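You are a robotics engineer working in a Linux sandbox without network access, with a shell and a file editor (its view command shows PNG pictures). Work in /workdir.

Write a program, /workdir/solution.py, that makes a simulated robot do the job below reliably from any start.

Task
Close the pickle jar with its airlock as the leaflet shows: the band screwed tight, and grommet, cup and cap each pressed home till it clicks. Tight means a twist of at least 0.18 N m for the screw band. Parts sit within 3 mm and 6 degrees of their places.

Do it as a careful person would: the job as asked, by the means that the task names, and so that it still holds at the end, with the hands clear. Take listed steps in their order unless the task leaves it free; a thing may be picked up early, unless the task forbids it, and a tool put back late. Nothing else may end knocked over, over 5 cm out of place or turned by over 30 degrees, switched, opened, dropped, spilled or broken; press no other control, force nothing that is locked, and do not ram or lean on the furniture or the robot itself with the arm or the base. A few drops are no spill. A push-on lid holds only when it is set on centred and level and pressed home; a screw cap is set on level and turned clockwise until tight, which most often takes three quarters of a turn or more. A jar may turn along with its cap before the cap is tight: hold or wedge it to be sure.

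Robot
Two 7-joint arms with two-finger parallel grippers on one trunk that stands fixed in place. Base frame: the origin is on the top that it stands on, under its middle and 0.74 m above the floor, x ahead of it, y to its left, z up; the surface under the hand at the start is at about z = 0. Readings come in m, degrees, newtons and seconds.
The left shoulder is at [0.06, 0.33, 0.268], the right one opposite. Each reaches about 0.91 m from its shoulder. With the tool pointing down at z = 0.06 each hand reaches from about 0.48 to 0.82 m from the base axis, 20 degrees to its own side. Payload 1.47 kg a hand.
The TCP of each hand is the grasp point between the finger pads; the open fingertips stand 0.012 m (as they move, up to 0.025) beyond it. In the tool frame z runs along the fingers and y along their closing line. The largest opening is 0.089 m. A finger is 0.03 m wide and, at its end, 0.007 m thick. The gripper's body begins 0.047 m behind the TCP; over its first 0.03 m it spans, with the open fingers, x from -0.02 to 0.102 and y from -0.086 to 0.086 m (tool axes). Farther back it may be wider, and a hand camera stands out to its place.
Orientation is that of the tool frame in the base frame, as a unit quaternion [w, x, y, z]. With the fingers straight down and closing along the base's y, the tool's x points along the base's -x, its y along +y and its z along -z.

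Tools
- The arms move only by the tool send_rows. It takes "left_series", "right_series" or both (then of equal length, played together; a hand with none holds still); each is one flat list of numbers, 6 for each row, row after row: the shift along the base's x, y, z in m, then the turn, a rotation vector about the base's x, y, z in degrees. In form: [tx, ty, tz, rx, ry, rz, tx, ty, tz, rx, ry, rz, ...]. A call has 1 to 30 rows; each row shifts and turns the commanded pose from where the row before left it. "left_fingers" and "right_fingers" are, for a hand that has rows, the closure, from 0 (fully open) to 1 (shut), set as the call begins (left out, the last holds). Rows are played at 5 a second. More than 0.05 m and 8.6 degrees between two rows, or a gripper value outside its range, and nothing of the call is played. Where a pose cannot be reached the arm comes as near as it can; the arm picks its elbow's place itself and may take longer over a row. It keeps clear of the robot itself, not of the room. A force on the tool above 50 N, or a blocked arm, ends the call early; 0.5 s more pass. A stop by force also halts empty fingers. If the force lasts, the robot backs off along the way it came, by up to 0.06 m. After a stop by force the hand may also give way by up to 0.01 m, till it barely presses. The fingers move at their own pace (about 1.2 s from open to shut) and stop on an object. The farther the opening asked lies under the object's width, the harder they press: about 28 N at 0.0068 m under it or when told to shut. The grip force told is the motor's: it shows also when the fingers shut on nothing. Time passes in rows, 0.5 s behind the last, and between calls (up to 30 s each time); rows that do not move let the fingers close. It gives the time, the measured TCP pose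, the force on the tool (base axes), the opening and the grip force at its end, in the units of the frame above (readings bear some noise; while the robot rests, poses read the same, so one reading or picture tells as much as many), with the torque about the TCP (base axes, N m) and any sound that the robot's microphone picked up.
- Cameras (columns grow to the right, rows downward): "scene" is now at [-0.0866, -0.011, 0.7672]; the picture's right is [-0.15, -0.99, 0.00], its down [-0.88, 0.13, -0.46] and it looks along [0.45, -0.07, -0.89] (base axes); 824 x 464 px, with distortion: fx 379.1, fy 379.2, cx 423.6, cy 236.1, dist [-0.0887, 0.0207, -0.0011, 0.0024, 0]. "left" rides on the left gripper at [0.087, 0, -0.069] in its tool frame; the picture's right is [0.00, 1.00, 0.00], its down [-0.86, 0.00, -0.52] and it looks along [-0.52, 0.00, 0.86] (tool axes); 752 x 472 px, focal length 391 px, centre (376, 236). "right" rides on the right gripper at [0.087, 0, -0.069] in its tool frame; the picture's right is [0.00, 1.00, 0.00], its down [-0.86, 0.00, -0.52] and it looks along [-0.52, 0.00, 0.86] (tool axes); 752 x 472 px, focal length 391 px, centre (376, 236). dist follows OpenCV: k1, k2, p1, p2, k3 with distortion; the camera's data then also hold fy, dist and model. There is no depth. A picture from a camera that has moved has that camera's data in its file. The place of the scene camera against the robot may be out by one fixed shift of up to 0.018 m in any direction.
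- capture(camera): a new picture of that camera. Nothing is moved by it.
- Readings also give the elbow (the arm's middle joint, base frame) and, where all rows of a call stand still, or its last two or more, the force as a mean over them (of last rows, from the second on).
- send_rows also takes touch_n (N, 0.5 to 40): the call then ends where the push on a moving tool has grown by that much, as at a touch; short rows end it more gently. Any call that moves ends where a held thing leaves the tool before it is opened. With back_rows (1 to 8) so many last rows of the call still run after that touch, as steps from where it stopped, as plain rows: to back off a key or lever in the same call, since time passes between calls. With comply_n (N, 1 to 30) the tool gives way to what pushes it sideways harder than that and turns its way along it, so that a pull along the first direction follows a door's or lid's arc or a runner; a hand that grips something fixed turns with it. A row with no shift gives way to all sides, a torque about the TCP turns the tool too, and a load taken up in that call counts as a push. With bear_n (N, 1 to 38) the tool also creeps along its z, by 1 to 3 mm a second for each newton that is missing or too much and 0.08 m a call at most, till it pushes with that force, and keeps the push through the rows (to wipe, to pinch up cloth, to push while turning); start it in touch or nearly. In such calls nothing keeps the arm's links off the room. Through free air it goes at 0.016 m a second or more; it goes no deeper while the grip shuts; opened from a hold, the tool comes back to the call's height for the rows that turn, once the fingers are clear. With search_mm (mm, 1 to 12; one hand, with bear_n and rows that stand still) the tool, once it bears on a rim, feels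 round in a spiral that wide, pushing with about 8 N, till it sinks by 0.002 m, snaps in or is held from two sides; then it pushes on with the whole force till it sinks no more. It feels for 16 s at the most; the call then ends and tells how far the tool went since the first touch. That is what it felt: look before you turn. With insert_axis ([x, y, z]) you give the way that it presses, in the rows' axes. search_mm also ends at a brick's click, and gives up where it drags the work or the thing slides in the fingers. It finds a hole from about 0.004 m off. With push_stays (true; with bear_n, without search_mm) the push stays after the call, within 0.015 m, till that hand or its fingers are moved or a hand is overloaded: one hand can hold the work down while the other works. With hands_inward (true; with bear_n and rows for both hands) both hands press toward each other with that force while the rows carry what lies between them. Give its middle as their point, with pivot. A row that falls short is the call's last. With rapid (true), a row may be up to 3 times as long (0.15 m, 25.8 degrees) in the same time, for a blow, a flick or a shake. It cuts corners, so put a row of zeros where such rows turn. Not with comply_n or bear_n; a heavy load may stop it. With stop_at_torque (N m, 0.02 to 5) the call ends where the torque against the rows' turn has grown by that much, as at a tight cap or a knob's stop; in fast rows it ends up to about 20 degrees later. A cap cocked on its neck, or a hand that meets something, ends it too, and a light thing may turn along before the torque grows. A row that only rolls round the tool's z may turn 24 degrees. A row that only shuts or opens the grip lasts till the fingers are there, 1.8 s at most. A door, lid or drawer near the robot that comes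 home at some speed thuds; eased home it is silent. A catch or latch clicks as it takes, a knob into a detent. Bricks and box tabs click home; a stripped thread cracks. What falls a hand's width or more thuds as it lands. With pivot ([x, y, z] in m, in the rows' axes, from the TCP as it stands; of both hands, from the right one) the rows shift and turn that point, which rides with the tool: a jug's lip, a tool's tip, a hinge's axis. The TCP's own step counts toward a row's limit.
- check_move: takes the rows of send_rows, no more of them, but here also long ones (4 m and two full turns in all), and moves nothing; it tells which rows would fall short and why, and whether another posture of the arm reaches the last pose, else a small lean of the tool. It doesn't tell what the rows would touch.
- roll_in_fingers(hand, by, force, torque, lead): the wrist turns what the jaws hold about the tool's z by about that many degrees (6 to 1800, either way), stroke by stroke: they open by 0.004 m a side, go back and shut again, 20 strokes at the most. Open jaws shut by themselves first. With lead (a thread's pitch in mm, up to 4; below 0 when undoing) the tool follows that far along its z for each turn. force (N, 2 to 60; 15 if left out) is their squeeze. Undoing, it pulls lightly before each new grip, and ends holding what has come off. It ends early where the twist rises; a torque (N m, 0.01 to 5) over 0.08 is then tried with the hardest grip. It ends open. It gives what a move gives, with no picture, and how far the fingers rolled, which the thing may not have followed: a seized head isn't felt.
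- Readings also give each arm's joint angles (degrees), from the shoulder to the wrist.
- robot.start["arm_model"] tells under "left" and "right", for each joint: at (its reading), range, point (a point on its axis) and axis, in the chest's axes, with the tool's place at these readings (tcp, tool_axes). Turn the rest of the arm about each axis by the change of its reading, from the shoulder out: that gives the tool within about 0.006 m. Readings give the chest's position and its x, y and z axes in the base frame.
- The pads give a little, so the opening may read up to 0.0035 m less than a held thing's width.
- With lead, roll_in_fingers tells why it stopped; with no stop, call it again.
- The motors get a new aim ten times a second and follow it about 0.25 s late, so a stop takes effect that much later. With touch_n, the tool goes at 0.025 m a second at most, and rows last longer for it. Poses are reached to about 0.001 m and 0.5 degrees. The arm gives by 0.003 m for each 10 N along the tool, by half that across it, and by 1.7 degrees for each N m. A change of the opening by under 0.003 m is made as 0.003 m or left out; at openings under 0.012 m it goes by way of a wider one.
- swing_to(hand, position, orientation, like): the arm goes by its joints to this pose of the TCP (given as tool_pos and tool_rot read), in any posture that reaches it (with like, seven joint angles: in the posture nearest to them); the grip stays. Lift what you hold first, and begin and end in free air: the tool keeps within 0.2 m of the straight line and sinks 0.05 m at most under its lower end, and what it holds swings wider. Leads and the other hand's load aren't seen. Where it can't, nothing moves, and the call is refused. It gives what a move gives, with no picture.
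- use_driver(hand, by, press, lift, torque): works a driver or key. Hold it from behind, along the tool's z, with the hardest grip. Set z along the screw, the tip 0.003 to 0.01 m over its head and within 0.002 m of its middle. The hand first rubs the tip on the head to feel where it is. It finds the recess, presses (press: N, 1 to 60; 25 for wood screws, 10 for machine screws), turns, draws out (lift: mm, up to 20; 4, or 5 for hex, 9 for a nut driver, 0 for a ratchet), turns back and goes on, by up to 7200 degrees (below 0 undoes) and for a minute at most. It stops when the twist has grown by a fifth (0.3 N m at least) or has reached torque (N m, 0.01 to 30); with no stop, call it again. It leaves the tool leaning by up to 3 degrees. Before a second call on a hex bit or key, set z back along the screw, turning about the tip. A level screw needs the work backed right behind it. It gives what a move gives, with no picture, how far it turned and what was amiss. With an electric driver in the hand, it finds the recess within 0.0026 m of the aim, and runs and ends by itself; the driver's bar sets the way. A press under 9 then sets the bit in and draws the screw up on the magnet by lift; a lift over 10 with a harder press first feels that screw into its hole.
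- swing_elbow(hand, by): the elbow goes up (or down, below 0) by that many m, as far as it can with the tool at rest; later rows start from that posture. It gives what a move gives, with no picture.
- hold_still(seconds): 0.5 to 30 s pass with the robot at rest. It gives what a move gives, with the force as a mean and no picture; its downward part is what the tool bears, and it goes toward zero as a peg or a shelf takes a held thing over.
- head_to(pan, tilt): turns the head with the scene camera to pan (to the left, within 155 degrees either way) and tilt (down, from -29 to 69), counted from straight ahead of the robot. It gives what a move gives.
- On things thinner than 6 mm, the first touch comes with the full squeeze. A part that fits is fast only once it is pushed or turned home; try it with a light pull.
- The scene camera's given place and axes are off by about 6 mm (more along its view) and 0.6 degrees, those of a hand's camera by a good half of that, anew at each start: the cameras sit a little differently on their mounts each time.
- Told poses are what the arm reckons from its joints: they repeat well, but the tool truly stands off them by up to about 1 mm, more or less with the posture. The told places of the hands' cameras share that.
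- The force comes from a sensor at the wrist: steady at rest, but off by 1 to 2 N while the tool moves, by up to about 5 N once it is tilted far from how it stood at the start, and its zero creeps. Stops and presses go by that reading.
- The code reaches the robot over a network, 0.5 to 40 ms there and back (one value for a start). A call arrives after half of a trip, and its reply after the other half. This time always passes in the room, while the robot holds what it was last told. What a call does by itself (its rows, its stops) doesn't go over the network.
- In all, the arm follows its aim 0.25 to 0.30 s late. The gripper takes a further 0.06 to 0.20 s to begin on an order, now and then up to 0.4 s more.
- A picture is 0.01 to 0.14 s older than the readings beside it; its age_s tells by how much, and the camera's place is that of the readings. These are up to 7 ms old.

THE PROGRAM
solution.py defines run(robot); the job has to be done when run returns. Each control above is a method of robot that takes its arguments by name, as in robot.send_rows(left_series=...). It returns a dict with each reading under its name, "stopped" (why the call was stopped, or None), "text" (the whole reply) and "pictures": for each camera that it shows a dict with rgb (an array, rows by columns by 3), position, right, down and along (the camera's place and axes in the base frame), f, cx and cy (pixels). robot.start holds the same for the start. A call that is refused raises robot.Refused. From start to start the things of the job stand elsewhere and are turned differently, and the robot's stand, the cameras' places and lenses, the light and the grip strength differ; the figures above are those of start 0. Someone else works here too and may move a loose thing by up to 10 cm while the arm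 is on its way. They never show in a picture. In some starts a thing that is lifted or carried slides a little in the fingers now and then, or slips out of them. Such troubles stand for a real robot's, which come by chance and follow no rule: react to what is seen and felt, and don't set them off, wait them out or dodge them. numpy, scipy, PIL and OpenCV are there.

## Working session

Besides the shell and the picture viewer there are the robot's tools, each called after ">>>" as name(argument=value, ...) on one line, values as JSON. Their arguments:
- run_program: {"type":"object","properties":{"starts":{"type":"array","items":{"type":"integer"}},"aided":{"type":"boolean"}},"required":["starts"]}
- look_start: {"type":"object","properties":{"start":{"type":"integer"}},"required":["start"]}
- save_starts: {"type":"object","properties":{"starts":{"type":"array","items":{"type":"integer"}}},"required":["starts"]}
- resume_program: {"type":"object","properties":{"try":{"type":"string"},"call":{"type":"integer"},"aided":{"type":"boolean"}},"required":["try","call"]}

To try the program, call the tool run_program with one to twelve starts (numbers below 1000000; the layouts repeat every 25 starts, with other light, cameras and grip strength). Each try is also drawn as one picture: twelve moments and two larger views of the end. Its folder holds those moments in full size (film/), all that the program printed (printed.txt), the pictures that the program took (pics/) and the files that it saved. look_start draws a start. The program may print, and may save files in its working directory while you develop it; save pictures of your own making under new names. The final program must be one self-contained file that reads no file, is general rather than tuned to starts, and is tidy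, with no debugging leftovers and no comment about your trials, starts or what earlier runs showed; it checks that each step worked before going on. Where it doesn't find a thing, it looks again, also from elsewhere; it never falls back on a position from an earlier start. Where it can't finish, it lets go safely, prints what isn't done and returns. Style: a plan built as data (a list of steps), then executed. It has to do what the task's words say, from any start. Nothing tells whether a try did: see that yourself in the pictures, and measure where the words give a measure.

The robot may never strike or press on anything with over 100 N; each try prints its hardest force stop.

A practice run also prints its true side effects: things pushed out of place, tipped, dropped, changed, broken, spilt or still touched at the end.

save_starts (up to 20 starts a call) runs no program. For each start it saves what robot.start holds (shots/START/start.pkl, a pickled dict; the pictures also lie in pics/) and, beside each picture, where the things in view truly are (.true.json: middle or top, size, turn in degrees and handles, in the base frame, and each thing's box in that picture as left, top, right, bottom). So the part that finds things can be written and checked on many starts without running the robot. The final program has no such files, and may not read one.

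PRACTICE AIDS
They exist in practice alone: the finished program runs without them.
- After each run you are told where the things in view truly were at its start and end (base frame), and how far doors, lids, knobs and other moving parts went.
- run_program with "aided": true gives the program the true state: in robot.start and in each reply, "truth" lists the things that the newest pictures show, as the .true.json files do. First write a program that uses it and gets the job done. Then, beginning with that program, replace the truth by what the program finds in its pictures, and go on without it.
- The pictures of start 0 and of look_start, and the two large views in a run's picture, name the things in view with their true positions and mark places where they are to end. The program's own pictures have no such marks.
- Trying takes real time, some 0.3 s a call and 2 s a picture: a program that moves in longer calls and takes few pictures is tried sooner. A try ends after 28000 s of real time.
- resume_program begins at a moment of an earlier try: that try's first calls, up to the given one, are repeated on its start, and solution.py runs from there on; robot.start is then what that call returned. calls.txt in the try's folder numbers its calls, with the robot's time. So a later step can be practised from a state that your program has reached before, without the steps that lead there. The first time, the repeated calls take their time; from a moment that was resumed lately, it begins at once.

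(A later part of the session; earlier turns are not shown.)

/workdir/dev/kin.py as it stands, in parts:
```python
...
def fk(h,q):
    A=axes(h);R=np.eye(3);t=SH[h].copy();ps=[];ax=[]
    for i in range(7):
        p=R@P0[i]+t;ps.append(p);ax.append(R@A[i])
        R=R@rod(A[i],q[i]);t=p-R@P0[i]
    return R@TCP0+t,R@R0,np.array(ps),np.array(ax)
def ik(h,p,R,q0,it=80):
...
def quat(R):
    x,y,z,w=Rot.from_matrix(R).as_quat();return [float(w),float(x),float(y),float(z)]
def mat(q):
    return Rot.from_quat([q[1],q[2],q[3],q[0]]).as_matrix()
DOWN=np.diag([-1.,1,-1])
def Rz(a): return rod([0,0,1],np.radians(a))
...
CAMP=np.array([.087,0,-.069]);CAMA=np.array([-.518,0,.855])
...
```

View /workdir/tmp/a.png

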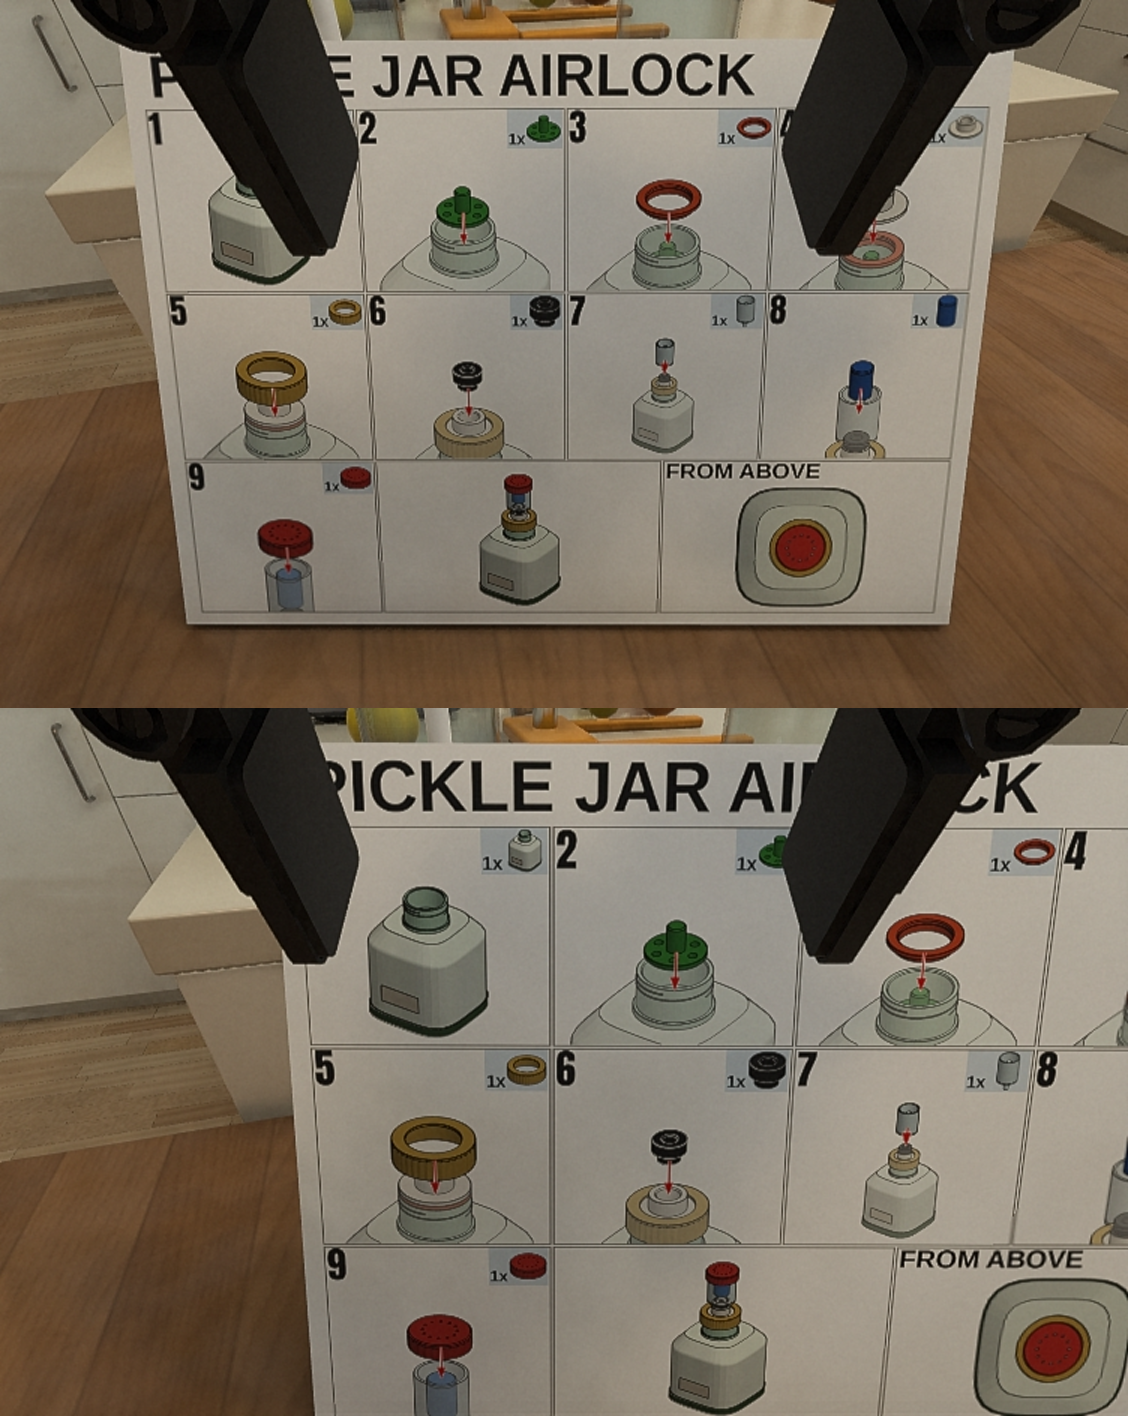

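View /workdir/tmp/b.png

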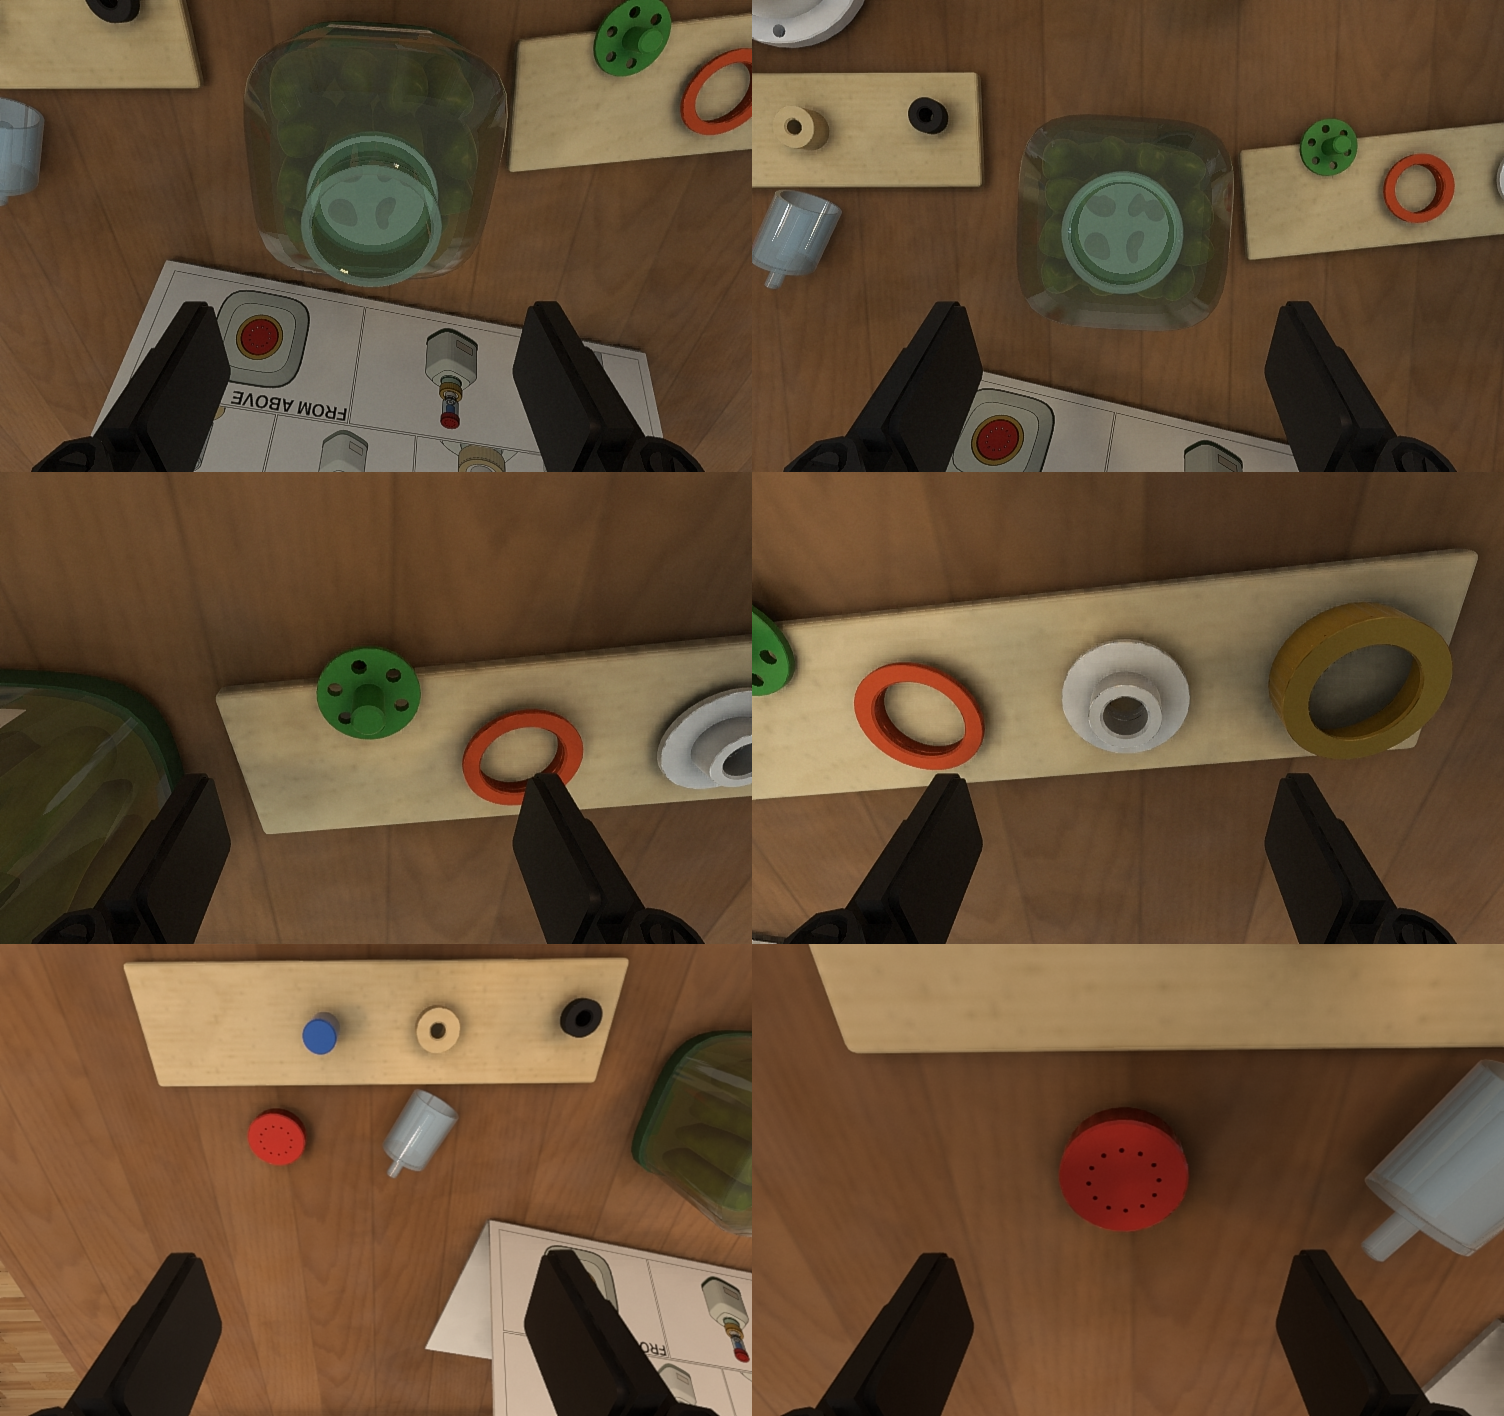

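View /workdir/runs/004_start0/film.png

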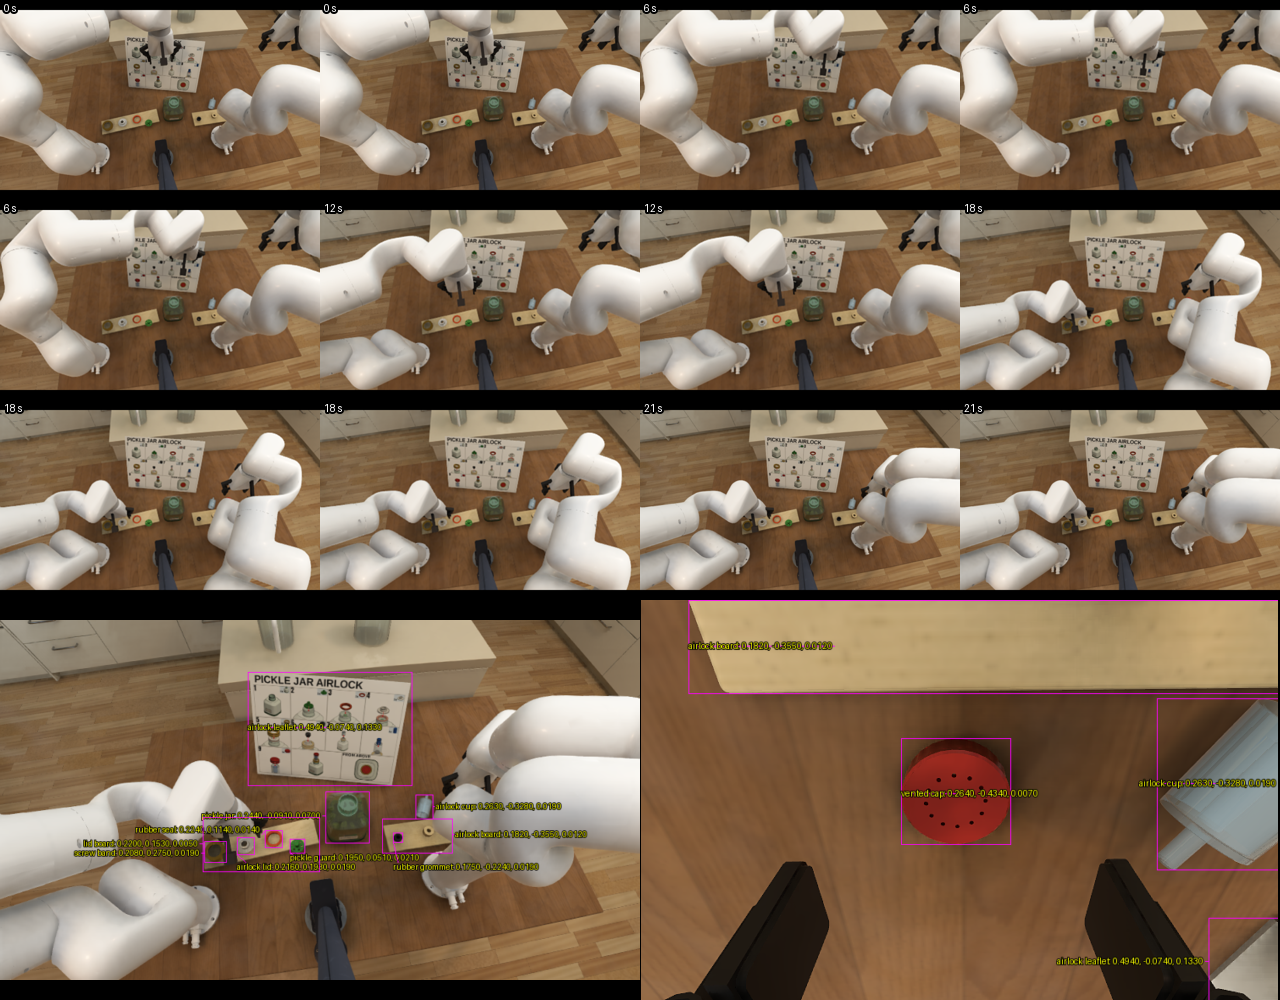

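```bash
cd /workdir; cat > dev/ex.py <<'E'
import sys,os,time,pickle
import numpy as np
from kin import *
class Ex:
    def __init__(s,robot):
        s.r=robot;s.last=dict(robot.start);s.log=[]
    def up(s,r):
        s.last.update({k:v for k,v in r.items() if k!='pictures'});return r
    def q(s,h): return np.radians(s.last[h+'_joint angles'])
    def pose(s,h): return np.array(s.last[h+'_tool_pos']),mat(s.last[h+'_tool_rot'])
    def brief(s,h):
        L=s.last
        return f"t={L['time_s']} p={L[h+'_tool_pos']} F={L[h+'_force']} M={L[h+'_moment']} w={L[h+'_width']} g={L[h+'_gripper_force']} q={L[h+'_joint angles']} stop={L['stopped']}"
    def extra(s,r):
        return ' | '.join(l for l in r['text'].split('\n') if not l.startswith(('time_s','left_','right_','chest','head pan','left joints allow','right joints allow')))
    def line(s,h,p,R,step=.04,**kw):
        p0,Ra=s.pose(h)
        rv=np.degrees(Rot.from_matrix(R@Ra.T).as_rotvec());d=np.array(p)-p0
        n=min(30,int(max(np.linalg.norm(d)/step,np.linalg.norm(rv)/8))+1)
        r=s.up(s.r.send_rows(**{h+'_series':[float(v) for v in np.r_[d,rv]/n]*n},**kw))
        print('line',h,np.round(p,4),s.brief(h),s.extra(r));return r
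    def grip(s,h,w):
        r=s.up(s.r.send_rows(**{h+'_series':[0.]*6,h+'_fingers':float(np.clip(1-w/.0889,0,1))}))
        print('grip',h,w,s.brief(h),s.extra(r));return r
    def swingq(s,h,q):
        p,R,_,_=fk(h,q)
        try:
            r=s.up(s.r.swing_to(hand=h,position=[float(v) for v in p],orientation=quat(R),like=[float(v) for v in np.degrees(q)]))
            print('swing',h,np.round(p,4),np.round(np.degrees(q),1),s.brief(h),s.extra(r));return r
        except s.r.Refused as e:
            print('REFUSED',h,np.round(p,4),np.round(np.degrees(q),1),e)
    def swing(s,h,p,R,q0=None):
        q=ik(h,np.array(p),R,s.q(h) if q0 is None else np.radians(q0))
        if q is None: print('no ik',h,p);return
        return s.swingq(h,q)
    def cap(s,h,tag=''):
        r=s.r.capture(camera=h)
        s.log.append(dict(tag=tag,hand=h,pic=r['pictures'][h],read={k:v for k,v in s.last.items() if k not in('pictures','text','truth','arm_model')},truth=r.get('truth')))
        return r['pictures'][h]
    def save(s): pickle.dump(s.log,open('log.pkl','wb'))
def cam_look(eye,target,toolx):
    """tool pose with camera at eye looking at target"""
    a=np.array(target,float)-eye;a/=np.linalg.norm(a)
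    up=np.array(toolx,float);up-=a*(up@a);up/=np.linalg.norm(up)
    Rc=np.c_[np.cross(-up,a),-up,a]
    C=np.c_[[0,1,0],[-.855,0,-.518],[-.518,0,.855]]
    R=Rot.from_matrix(Rc@C.T).as_matrix()
    return eye-R@CAMP,R
E
cat > solution.py <<'E'
import sys
sys.path.insert(0,'/workdir/dev')
from ex import *
def run(robot):
    e=Ex(robot)
    e.swing('left',[.27,.12,.33],Rz(0)@DOWN)
    p,R=cam_look(np.array([.27,-.2,.42]),[.27,.12,.42],[0,0,1])
    e.swing('right',p,R,[20,-30,20,110,60,20,0])
    for a in (0,-45,-90,-180,-270):
        q=e.q('left');q[6]=np.radians(-130-a*1.0) if a else q[6]
        e.swing('left',[.27,.12,.33],Rz(a)@DOWN,np.degrees(q));e.cap('right','g%d'%a)
        if a==-90:
            for w in (.06,.04,.02,0.):
                e.grip('left',w);e.cap('right','w%g'%w);e.cap('left','w%g'%w)
            e.grip('left',.089)
    e.swing('right',[.35,-.54,.34],DOWN,[-51.1, -24.4, 12.2, 121.6, 5.1, 82.4, 139.3])
    p,R=cam_look(np.array([.35,0.1,.35]),[0,0,.3],[0,0,1])
    e.swing('left',p,R);e.cap('left','mast')
    e.save()
E
```

```text
(no output)
```

>>> run_program(starts=[0])

```text
start 0: the program ran to its end; ended at 21 s after 28 calls; force stops 0; side effects: none; picture: runs/005_start0/film.png
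truly, at the start (base frame, m): pickle jar middle [0.244, -0.091, 0.07], turned -93.0 degrees; pickle guard middle [0.195, 0.051, 0.021], turned -165.0 degrees; rubber seal middle [0.224, 0.114, 0.014], turned -84.0 degrees; airlock lid middle [0.216, 0.193, 0.019], turned -84.0 degrees; screw band middle [0.208, 0.275, 0.019], turned -84.0 degrees; rubber grommet middle [0.175, -0.224, 0.019], turned -173.0 degrees; airlock cup middle [0.263, -0.328, 0.019], turned -28.0 degrees; vented cap middle [0.264, -0.434, 0.007], turned 2.0 degrees; airlock leaflet middle [0.494, -0.074, 0.133], turned -104.0 degrees; lid board middle [0.22, 0.153, 0.005], turned -84.0 degrees; airlock board middle [0.182, -0.355, 0.012], turned -90.0 degrees
truly, at the end (base frame, m): pickle jar middle [0.244, -0.091, 0.07], turned -93.0 degrees; pickle guard middle [0.195, 0.051, 0.021], turned -165.0 degrees; rubber seal middle [0.224, 0.114, 0.014], turned -84.0 degrees; airlock lid middle [0.216, 0.193, 0.019], turned -84.0 degrees; screw band middle [0.208, 0.275, 0.019], turned -84.0 degrees; rubber grommet middle [0.175, -0.224, 0.019], turned -173.0 degrees; airlock cup middle [0.263, -0.328, 0.019], turned -28.0 degrees; vented cap middle [0.264, -0.434, 0.007], turned 2.0 degrees; lid board middle [0.22, 0.153, 0.005], turned -84.0 degrees; airlock leaflet middle [0.494, -0.074, 0.133], turned -104.0 degrees; airlock board middle [0.182, -0.355, 0.012], turned -90.0 degrees
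 q=[43.0, -35.7, 1.3, 131.9, 1.0, 83.7, -136.1] stop=None 
REFUSED right [ 0.27   -0.0959  0.3813] [  23.   -29.1  -26.2  173.7  100.3  105.9 -145.6] it found no way there; nothing moved
swing left [0.27 0.12 0.33] [  43.   -35.6    1.4  131.8    0.8   83.8 -135.9] t=2.3 p=[0.2701, 0.12, 0.3297] F=[0.2, -0.5, -0.1] M=[0.06, 0.04, -0.01] w=0.0888 g=0.1 q=[43.0, -35.5, 1.4, 131.7, 1.0, 83.9, -136.1] stop=None 
swing left [0.27 0.12 0.33] [  66.5  -37.3  -15.1  131.6   -9.1   84.8 -169.8] t=3.7 p=[0.2707, 0.1203, 0.3298] F=[0.0, -0.2, -0.2] M=[0.03, 0.0, -0.01] w=0.0888 g=0.1 q=[66.3, -37.4, -15.1, 131.8, -9.1, 84.5, -170.0] stop=None 
swing left [0.27 0.12 0.33] [ 131.3  -69.4  -42.7  127.   -42.4  109.7 -173.9] t=5.8 p=[0.2703, 0.1198, 0.3298] F=[0.1, -0.4, 0.2] M=[0.04, 0.02, 0.0] w=0.0888 g=0.0 q=[131.6, -69.7, -42.8, 126.9, -42.5, 109.9, -173.7] stop=None 
grip left 0.06 t=7.1 p=[0.2702, 0.1198, 0.3298] F=[0.2, -0.2, 0.2] M=[0.02, 0.03, 0.0] w=0.0599 g=0.1 q=[131.6, -69.6, -42.8, 126.9, -42.5, 109.9, -173.7] stop=None 
grip left 0.04 t=8.3 p=[0.2702, 0.1198, 0.3297] F=[0.1, -0.3, 0.1] M=[0.03, 0.02, 0.0] w=0.04 g=0.1 q=[131.6, -69.6, -42.8, 126.9, -42.5, 109.9, -173.7] stop=None 
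grip left 0.02 t=9.5 p=[0.2702, 0.1198, 0.3297] F=[0.1, -0.3, 0.2] M=[0.04, 0.02, 0.0] w=0.0199 g=0.0 q=[131.6, -69.6, -42.8, 126.9, -42.5, 109.9, -173.7] stop=None 
grip left 0.0 t=10.6 p=[0.2702, 0.1198, 0.3297] F=[0.1, -0.2, 0.3] M=[0.03, 0.01, 0.0] w=0.0 g=22.5 q=[131.6, -69.6, -42.8, 126.9, -42.5, 109.9, -173.7] stop=None 
grip left 0.089 t=12.6 p=[0.2701, 0.1195, 0.3296] F=[0.2, -0.2, 0.2] M=[0.03, 0.04, 0.01] w=0.0888 g=0.1 q=[131.6, -69.6, -42.8, 126.9, -42.5, 109.8, -173.7] stop=None 
swing left [0.27 0.12 0.33] [120.1 -60.6 -41.9 128.4 -36.4 101.7  87.8] t=18.4 p=[0.2699, 0.1199, 0.3299] F=[-0.3, -0.2, -0.1] M=[0.03, -0.04, -0.01] w=0.0888 g=0.0 q=[121.4, -61.5, -42.1, 128.2, -37.1, 102.6, 88.8] stop=None 
swing left [0.27 0.12 0.33] [154.6 -88.  -37.2 123.7 -52.1 130.1  23.6] t=20.7 p=[0.2698, 0.1197, 0.3296] F=[-0.2, -0.7, 0.0] M=[0.11, -0.03, -0.01] w=0.0888 g=0.0 q=[137.4, -74.4, -42.2, 126.1, -45.3, 114.7, 10.8] stop=None 
swing right [ 0.35 -0.54  0.34] [-51.2 -24.   12.1 121.3   4.9  82.2 139.2] t=21.4 p=[0.3502, -0.5397, 0.3403] F=[0.0, 0.0, 0.2] M=[-0.01, 0.0, 0.0] w=0.0888 g=0.2 q=[-51.2, -24.0, 12.1, 121.3, 5.0, 82.3, 139.2] stop=None 
REFUSED left [0.2559 0.0731 0.2975] [ 128.8 -114.9  -92.2  123.8    1.4   88.3  -77.8] it found no way there; nothing moved
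```

```bash
cd /workdir; cat > dev/kin2.py <<'E'
import numpy as np
from kin import quat,mat,DOWN,Rz,Ry,Rx,CAMP,CAMA,view_pose,Rot
LO=np.radians([-175,-116,-175,-3,-175,-95,-175]);HI=np.radians([175,118,175,181,175,178,175])
SH={'left':np.array([.06,.33,.268]),'right':np.array([.06,-.33,.268])}
SG={'left':np.array([-1,1,-1,1,-1,1,-1.]),'right':np.ones(7)}
def rz(a):
    c,s=np.cos(a),np.sin(a);R=np.zeros(np.shape(a)+(3,3));R[...,0,0]=c;R[...,1,1]=c;R[...,0,1]=-s;R[...,1,0]=s;R[...,2,2]=1;return R
def ry(a):
    c,s=np.cos(a),np.sin(a);R=np.zeros(np.shape(a)+(3,3));R[...,0,0]=c;R[...,2,2]=c;R[...,0,2]=s;R[...,2,0]=-s;R[...,1,1]=1;return R
UP=np.array([.0525,0,.293]);FORE=np.array([-.0775,0,.3425]);WR=np.array([-.076,0,.097]);FL=np.diag([-1.,-1,1])
def frames(h,q):
    q=np.asarray(q)*SG[h]
    R1=rz(q[...,0]);R2=R1@ry(q[...,1]);R3=R2@rz(q[...,2]);R4=R3@ry(q[...,3]);R5=R4@rz(q[...,4]);R6=R5@ry(q[...,5]);R7=R6@rz(q[...,6])@FL
    s=SH[h]+0*R1[...,0];e=s+R3@UP;w=e+R4@FORE;t=w+R6@WR+R7[...,2]*.1498
    return [(s,R1),(s,R2),(e,R3),(e,R4),(w,R5),(w,R6),(t,R7)]
def wrap(a): return (a+np.pi)%(2*np.pi)-np.pi
def ikall(h,p,R,n=350):
    q7=np.linspace(LO[6],HI[6],n)
    R6=R@FL@rz(-q7);w=p-R[:,2]*.1498-R6@WR-SH[h]
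    d=np.linalg.norm(w,axis=1);a,b=np.linalg.norm(UP),np.linalg.norm(FORE)
    c=(d*d-a*a-b*b)/(2*a*b);ok=np.abs(c)<1
    q7,R6,w,d,c=q7[ok],R6[ok],w[ok],d[ok],c[ok]
    q4=np.arccos(c)+np.arctan2(UP[0],UP[2])-np.arctan2(FORE[0],FORE[2])
    v=UP+ry(q4)@FORE;v/=d[:,None];u=w/d[:,None]
    z5=ry(q4)[:,:,2];vy=np.array([0,1.,0]);vx=np.cross(vy,v)
    al=(z5*v).sum(1);be=(z5*vx).sum(1)
    y6=R6[:,:,1];yu=(y6*u).sum(1);m=y6-yu[:,None]*u;mn=np.linalg.norm(m,axis=1)+1e-12;m/=mn[:,None];k=np.cross(u,m)
    cs=-al*yu/(be*mn+1e-15);ok=np.abs(cs)<=1;out=[]
    for sg in (1,-1):
        ux=cs[:,None]*m+sg*np.sqrt(np.clip(1-cs*cs,0,1))[:,None]*k
        R3=np.stack([ux,np.cross(u,ux),u],2)@np.stack([vx,vy+0*v,v],1)
        M=np.swapaxes(R3@ry(q4),1,2)@R6
        q5=np.arctan2(-M[:,0,1],M[:,1,1]);q6=np.arctan2(-M[:,2,0],M[:,2,2])
        for s2 in (1,-1):
            q2=s2*np.arccos(np.clip(R3[:,2,2],-1,1));q1=np.arctan2(s2*R3[:,1,2],s2*R3[:,0,2]);q3=np.arctan2(s2*R3[:,2,1],-s2*R3[:,2,0])
            out.append(np.stack([q1,q2,q3,q4,q5,q6,q7],1)[ok])
    Q=np.vstack(out)*SG[h]
    return Q[((Q>LO)&(Q<HI)).all(1)]
E
cd dev; python3 -c "
from kin2 import *
import time,pickle
np.set_printoptions(precision=1,suppress=True,linewidth=150)
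for h in ('left','right'):
  d=pickle.load(open('../shots/2/start.pkl','rb'))
  q=np.radians(d[h+'_joint angles']);p,R=frames(h,q)[-1];print(p*1000,d[h+'_tool_pos'])
  t=time.time();Q=ikall(h,p,R);print(time.time()-t,len(Q));pp,RR=frames(h,Q)[-1];print(abs(pp-p).max(),abs(RR-R).max())
  i=np.argsort(abs(Q-q).max(1))[:6];print(np.degrees(q));print(np.degrees(Q[i]))
from ex import cam_look
p,R=cam_look(np.array([.3,-.2,.42]),[.3,.12,.42],[0,0,1])
Q=ikall('right',p,R);print(np.degrees(Q[::10]))
"
```

```text
[389.1 -39.3 297.4] [0.3894, -0.0389, 0.2975]
0.0010840892791748047 370
6.4045435621551405e-12 1.1578380615384631e-11
[  43.5    3.     4.9  102.    -0.2   75.  -131.6]
[[  50.1    3.    -1.8  102.     0.2   75.  -131.9]
 [  27.3    3.2   21.6  102.    -1.2   75.  -130.9]
 [  72.3    3.3  -24.8  102.     1.5   75.  -132.9]
 [   9.9    3.9   39.7  102.    -2.5   75.  -129.9]
 [  88.7    4.   -41.9  102.     2.8   75.1 -133.9]
 [  -1.7    4.8   52.   102.    -3.8   75.1 -128.9]]
[ 377.6 -517.7  333.9] [0.3774, -0.5178, 0.3339]
0.0008611679077148438 450
1.0977330155981235e-12 3.9339375940833365e-12
[-57.9 -23.4  21.9 120.6   8.7  81.3 141.1]
[[-58.5 -23.5  22.4 120.6   8.9  81.3 140.9]
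 [-55.5 -23.   20.  120.6   7.9  81.2 141.9]
 [-61.4 -24.   24.6 120.5   9.9  81.5 139.9]
 [-52.4 -22.6  17.6 120.7   6.8  81.  142.9]
 [-64.2 -24.5  26.8 120.5  11.   81.8 138.9]
 [-49.2 -22.3  15.  120.7   5.8  80.9 143.9]]
[[-124.7   33.5  122.9  167.2   94.2   91.6 -148.9]
 [ 131.2   27.7 -133.2  169.7  116.9  135.5 -137.9]
 [ 117.9   39.6 -117.3  171.7  131.7  146.8 -127.9]
 [ 114.1   47.4 -109.5  173.3  146.4  152.4 -117.8]
 [ 112.6   53.1 -103.1  174.4  161.5  155.2 -107.8]
 [ 111.5   61.1  -92.5  174.8 -172.2  156.1  -90.8]
 [ 111.2   66.1  -86.6  174.1 -156.9  154.6  -80.7]
 [ 111.3   72.5  -81.3  172.9 -141.9  151.1  -70.7]
 [ 112.4   81.8  -76.6  171.2 -127.3  144.2  -60.7]
 [ 116.3   98.6  -71.7  169.1 -112.1  129.6  -50.6]
 [ -67.5   73.9   70.9  155.9 -103.2  -53.7    2.5]
 [ -72.3   91.1   73.6  153.6 -116.   -38.2   12.5]
 [ -74.    99.5   75.6  151.5 -126.3  -31.6   22.6]
 [ -74.8  105.1   77.8  149.6 -135.7  -27.8   32.6]
 [ -75.2  109.3   80.2  148.1 -144.7  -25.6   42.6]
 [ -75.4  112.8   82.8  146.8 -153.4  -24.1   52.7]
 [ -75.5  115.8   85.6  145.9 -161.9  -23.2   62.7]
 [  25.2  -20.9  -27.8  167.7  100.8  108.9 -146.9]
 [ -51.3  -29.2   49.4  170.   118.4  137.1 -136.9]
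 [ -62.6  -40.5   63.6  171.9  133.2  147.6 -126.9]
 [ -66.1  -48.    71.1  173.4  147.9  152.8 -116.8]
 [ -67.5  -53.6   77.6  174.4  163.1  155.4 -106.8]
 [ -68.5  -61.5   88.1  174.7 -170.7  156.   -89.8]
 [ -68.8  -66.6   93.9  174.  -155.4  154.3  -79.7]
 [ -68.6  -73.2   99.2  172.7 -140.4  150.6  -69.7]
 [ -67.4  -83.   103.8  171.  -125.8  143.3  -59.7]
 [ -62.9 -101.1  108.9  168.9 -110.4  127.2  -49.6]
 [ 111.6  -76.6 -108.7  155.6 -104.7  -51.2    3.5]
 [ 107.4  -92.2 -106.2  153.4 -117.1  -37.3   13.5]
 [ 105.8 -100.2 -104.2  151.3 -127.3  -31.1   23.6]
 [ 105.1 -105.6 -102.   149.5 -136.6  -27.6   33.6]
 [ 104.8 -109.7  -99.5  147.9 -145.6  -25.4   43.6]
 [ 104.6 -113.1  -96.9  146.7 -154.3  -24.    53.7]
 [-109.5   55.8  108.9  167.2   85.8   68.3 -148.9]
 [-100.4   93.6   99.8  169.5   64.7   32.4 -138.9]
 [ -99.6  104.9   95.8  171.6   49.8   23.  -128.9]
 [-100.   111.2   91.1  173.2   35.1   18.5 -118.8]
 [-100.7  115.4   85.8  174.3   20.    16.3 -108.8]
 [  73.9  -65.6  -74.1  167.5   81.9   58.6 -147.9]
 [  79.8  -95.1  -80.6  169.7   63.1   31.  -137.9]
 [  80.3 -105.6  -84.7  171.7   48.3   22.4 -127.9]
 [  79.9 -111.7  -89.4  173.3   33.6   18.2 -117.8]
 [  79.2 -115.8  -94.7  174.4   18.5   16.1 -107.8]]
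```

```bash
cd /workdir; cat >> dev/ex.py <<'E'
import kin2
def best_q(h,p,R,q0,wnear=.3):
    Q=kin2.ikall(h,np.array(p,float),R)
    if not len(Q): return Q
    F=kin2.frames(h,Q)
    m=np.minimum(Q-kin2.LO,kin2.HI-Q)
    c=wnear*np.abs(Q-q0).sum(1)+(np.maximum(0,.3-m)**2).sum(1)*20-F[2][0][:,2]*5+np.maximum(0,Q[:,3]-2.8)*10
    return Q[np.argsort(c)]
def goto(e,h,p,R):
    Q=best_q(h,p,R,e.q(h));tried=[]
    for q in Q:
        if any(np.abs(q-t).max()<.4 for t in tried): continue
        tried.append(q)
        if e.swingq(h,q): return True
        if len(tried)>3: break
    print('FAILED',h,p)
E
cat > solution.py <<'E'
import sys
sys.path.insert(0,'/workdir/dev')
from ex import *
def run(robot):
    e=Ex(robot)
    goto(e,'left',[.3,.22,.36],DOWN)
    p,R=cam_look(np.array([.3,-.08,.46]),[.3,.22,.44],[0,0,1])
    goto(e,'right',p,R)
    for a in (0,45,90,180,270):
        goto(e,'left',[.3,.22,.36],Rz(a)@DOWN);e.cap('right','g%d'%a)
        if a==90:
            for w in (.06,.04,.02,0.):
                e.grip('left',w);e.cap('right','w%g'%w);e.cap('left','w%g'%w)
            e.grip('left',.089)
    goto(e,'left',[.2,.7,.36],DOWN)
    p,R=cam_look(np.array([.3,-.08,.46]),[.06,.33,.3],[0,0,1])
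    goto(e,'right',p,R);e.cap('right','arm')
    p,R=cam_look(np.array([.35,-.25,.46]),[.0,0,.35],[0,0,1])
    goto(e,'right',p,R);e.cap('right','mast')
    e.save()
E
```

```text
(no output)
```

>>> run_program(starts=[0], aided=true)

```text
start 0: the program ran to its end; ended at 28 s after 33 calls; force stops 0; side effects: none; picture: runs/006_start0/film.png
truly, at the start (base frame, m): pickle jar middle [0.244, -0.091, 0.07], turned -93.0 degrees; pickle guard middle [0.195, 0.051, 0.021], turned -165.0 degrees; rubber seal middle [0.224, 0.114, 0.014], turned -84.0 degrees; airlock lid middle [0.216, 0.193, 0.019], turned -84.0 degrees; screw band middle [0.208, 0.275, 0.019], turned -84.0 degrees; rubber grommet middle [0.175, -0.224, 0.019], turned -173.0 degrees; airlock cup middle [0.263, -0.328, 0.019], turned -28.0 degrees; vented cap middle [0.264, -0.434, 0.007], turned 2.0 degrees; airlock leaflet middle [0.494, -0.074, 0.133], turned -104.0 degrees; lid board middle [0.22, 0.153, 0.005], turned -84.0 degrees; airlock board middle [0.182, -0.355, 0.012], turned -90.0 degrees
truly, at the end (base frame, m): pickle jar middle [0.244, -0.091, 0.07], turned -93.0 degrees; pickle guard middle [0.195, 0.051, 0.021], turned -165.0 degrees; rubber seal middle [0.224, 0.114, 0.014], turned -84.0 degrees; airlock lid middle [0.216, 0.193, 0.019], turned -84.0 degrees; screw band middle [0.208, 0.275, 0.019], turned -84.0 degrees; rubber grommet middle [0.175, -0.224, 0.019], turned -173.0 degrees; airlock cup middle [0.263, -0.328, 0.019], turned -28.0 degrees; airlock leaflet middle [0.494, -0.074, 0.133], turned -104.0 degrees; airlock board middle [0.182, -0.355, 0.012], turned -90.0 degrees
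 M=[0.05, 0.01, -0.01] w=0.0888 g=0.1 q=[40.1, -42.1, -9.5, 130.1, -6.4, 91.5, -147.1] stop=None 
swing left [0.3  0.22 0.36] [  39.1  -41.8   -8.9  130.    -6.    91.5 -102.8] t=4.2 p=[0.3002, 0.2201, 0.3598] F=[-0.1, -0.7, 0.0] M=[0.11, -0.01, -0.01] w=0.0888 g=0.0 q=[39.0, -41.8, -8.9, 130.0, -6.0, 91.5, -102.8] stop=None 
swing left [0.3  0.22 0.36] [ 39.3 -41.9  -9.1 130.   -6.1  91.5 -57.7] t=5.8 p=[0.3001, 0.2198, 0.3595] F=[0.2, -0.5, 0.0] M=[0.07, 0.03, 0.0] w=0.0888 g=0.0 q=[38.4, -41.7, -8.6, 130.0, -5.7, 91.4, -58.1] stop=None 
grip left 0.06 t=7.2 p=[0.3001, 0.2198, 0.3594] F=[0.2, -0.5, 0.1] M=[0.08, 0.03, 0.0] w=0.0599 g=0.1 q=[38.4, -41.7, -8.5, 130.0, -5.7, 91.4, -58.1] stop=None 
grip left 0.04 t=8.3 p=[0.3001, 0.2198, 0.3594] F=[0.2, -0.5, 0.1] M=[0.07, 0.03, 0.0] w=0.04 g=0.1 q=[38.4, -41.7, -8.5, 130.0, -5.7, 91.4, -58.1] stop=None 
grip left 0.02 t=9.5 p=[0.3001, 0.2198, 0.3594] F=[0.3, -0.6, 0.1] M=[0.09, 0.04, 0.0] w=0.0199 g=0.0 q=[38.4, -41.7, -8.5, 130.0, -5.7, 91.4, -58.1] stop=None 
grip left 0.0 t=10.7 p=[0.3001, 0.2198, 0.3594] F=[0.3, -0.4, 0.1] M=[0.07, 0.04, 0.0] w=0.0 g=22.5 q=[38.4, -41.7, -8.5, 130.0, -5.7, 91.4, -58.1] stop=None 
grip left 0.089 t=12.6 p=[0.3001, 0.2198, 0.3595] F=[0.1, -0.8, 0.1] M=[0.12, 0.03, -0.01] w=0.0888 g=0.0 q=[38.3, -41.7, -8.5, 130.0, -5.6, 91.4, -58.1] stop=None 
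swing left [0.3  0.22 0.36] [ 37.9 -41.7  -8.2 130.   -5.5  91.4  31.6] t=15.1 p=[0.3004, 0.2203, 0.3595] F=[-0.3, -0.2, 0.0] M=[0.03, -0.05, -0.01] w=0.0888 g=0.1 q=[37.9, -41.7, -8.5, 130.1, -5.4, 91.3, 31.5] stop=None 
swing left [0.3  0.22 0.36] [ 38.4 -41.8  -8.5 130.   -5.7  91.4 121.8] t=17.6 p=[0.3001, 0.2199, 0.3596] F=[-0.1, -0.4, -0.2] M=[0.06, -0.01, -0.01] w=0.0888 g=0.0 q=[34.2, -41.5, -6.1, 130.1, -3.9, 91.1, 119.8] stop=None 
swing left [0.2  0.7  0.36] [-31.1 -19.  -31.3 111.3  -9.8  85.2 119.8] t=20.4 p=[0.201, 0.6994, 0.3597] F=[0.0, -0.4, -0.2] M=[0.08, 0.0, -0.01] w=0.0888 g=0.1 q=[-32.4, -18.9, -30.2, 111.5, -9.4, 85.0, 119.4] stop=None 
swing right [ 0.2564 -0.0055  0.3901] [  -9.9  -14.6   24.1  146.7   92.1  114.9 -131.9] t=26.4 p=[0.256, -0.006, 0.3897] F=[0.1, -0.2, -0.1] M=[0.02, -0.02, -0.01] w=0.0888 g=0.0 q=[-9.0, -14.3, 23.2, 146.8, 92.0, 114.8, -132.2] stop=None 
swing right [ 0.2757 -0.1969  0.3968] [ -25.7    7.9   18.8  124.4   52.4  143.8 -139.9] t=27.9 p=[0.2761, -0.1972, 0.3965] F=[0.1, -0.4, 0.0] M=[0.0, -0.03, -0.04] w=0.0888 g=0.1 q=[-24.8, 7.7, 17.7, 124.4, 52.4, 143.8, -140.0] stop=None
```

```bash
cd /workdir; head -4 runs/006_start0/printed.txt | cut -c1-300; cat > dev/vis.py <<'E'
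import pickle,cv2,numpy as np
def proj(pic,P):
    d=np.atleast_2d(P)-pic['position'];z=d@pic['along']
    return np.c_[pic['cx']+pic['f']*(d@pic['right'])/z,pic['cy']+pic['f']*(d@pic['down'])/z]
def tile(ims,n):
    ims=list(ims)
    while len(ims)%n: ims.append(np.zeros_like(ims[0]))
    return np.vstack([np.hstack(ims[i:i+n]) for i in range(0,len(ims),n)])
E
cd dev; python3 -c "
from vis import *
from kin import *
L=pickle.load(open('../runs/006_start0/log.pkl','rb'))
ims=[]
for l in L:
    if l['hand']!='right' or l['tag'] not in('g0','g90','w0.04','g180','g270','w0'):continue
    p=np.array(l['read']['left_tool_pos']);R=mat(l['read']['left_tool_rot'])
    # rectify on the plane y=const through the tcp: 2.4 px per mm
    xs,zs=np.meshgrid(np.arange(-.125,.125,.001/2.4),np.arange(.27,-.04,-.001/2.4))
    uv=proj(l['pic'],np.c_[p[0]+xs.ravel(),p[1]+0*xs.ravel(),p[2]+zs.ravel()]).astype(np.float32).reshape(xs.shape+(2,))
    im=cv2.remap(l['pic']['rgb'][:,:,::-1],uv[...,0],uv[...,1],cv2.INTER_CUBIC)
    im=(255*(im/255.)**.6).astype(np.uint8)
    for x in range(-120,121,20): cv2.line(im,(int((x+125)*2.4),0),(int((x+125)*2.4),2000),(255,0,0) if x else (0,0,255),1)
    for z in range(-20,270,20): cv2.line(im,(0,int((270-z)*2.4)),(2000,int((270-z)*2.4)),(255,0,0) if z else (0,0,255),1);cv2.putText(im,str(z),(0,int((270-z)*2.4)),0,.5,(0,0,255))
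    ims.append(im)
cv2.imwrite('../tmp/a.png',tile(ims,3))
cv2.imwrite('../tmp/b.png',tile([l['pic']['rgb'][::-1,::-1,::-1] for l in L[-2:]],2))
"
```

```text
swing left [0.3  0.22 0.36] [  40.7  -42.    -9.9  130.    -6.6   91.6 -146.9] t=1.8 p=[0.2998, 0.2202, 0.3602] F=[0.0, -0.3, 0.2] M=[0.05, 0.01, -0.01] w=0.0888 g=0.1 q=[40.1, -42.2, -9.5, 130.1, -6.4, 91.4, -147.2] stop=None 
REFUSED right [0.3    0.0213 0.4145] [  19.   -23.3    8.8  161.3  130.    96.3 -141.9] it found no way there; nothing moved
REFUSED right [0.3    0.0213 0.4145] [  44.2  -23.5  -15.6  160.3  125.4   88.8 -146.9] it found no way there; nothing moved
REFUSED right [0.3    0.0213 0.4145] [-34.2  37.1  69.5 150.5 -64.5 -80.5  -3.5] it found no way there; nothing moved
```

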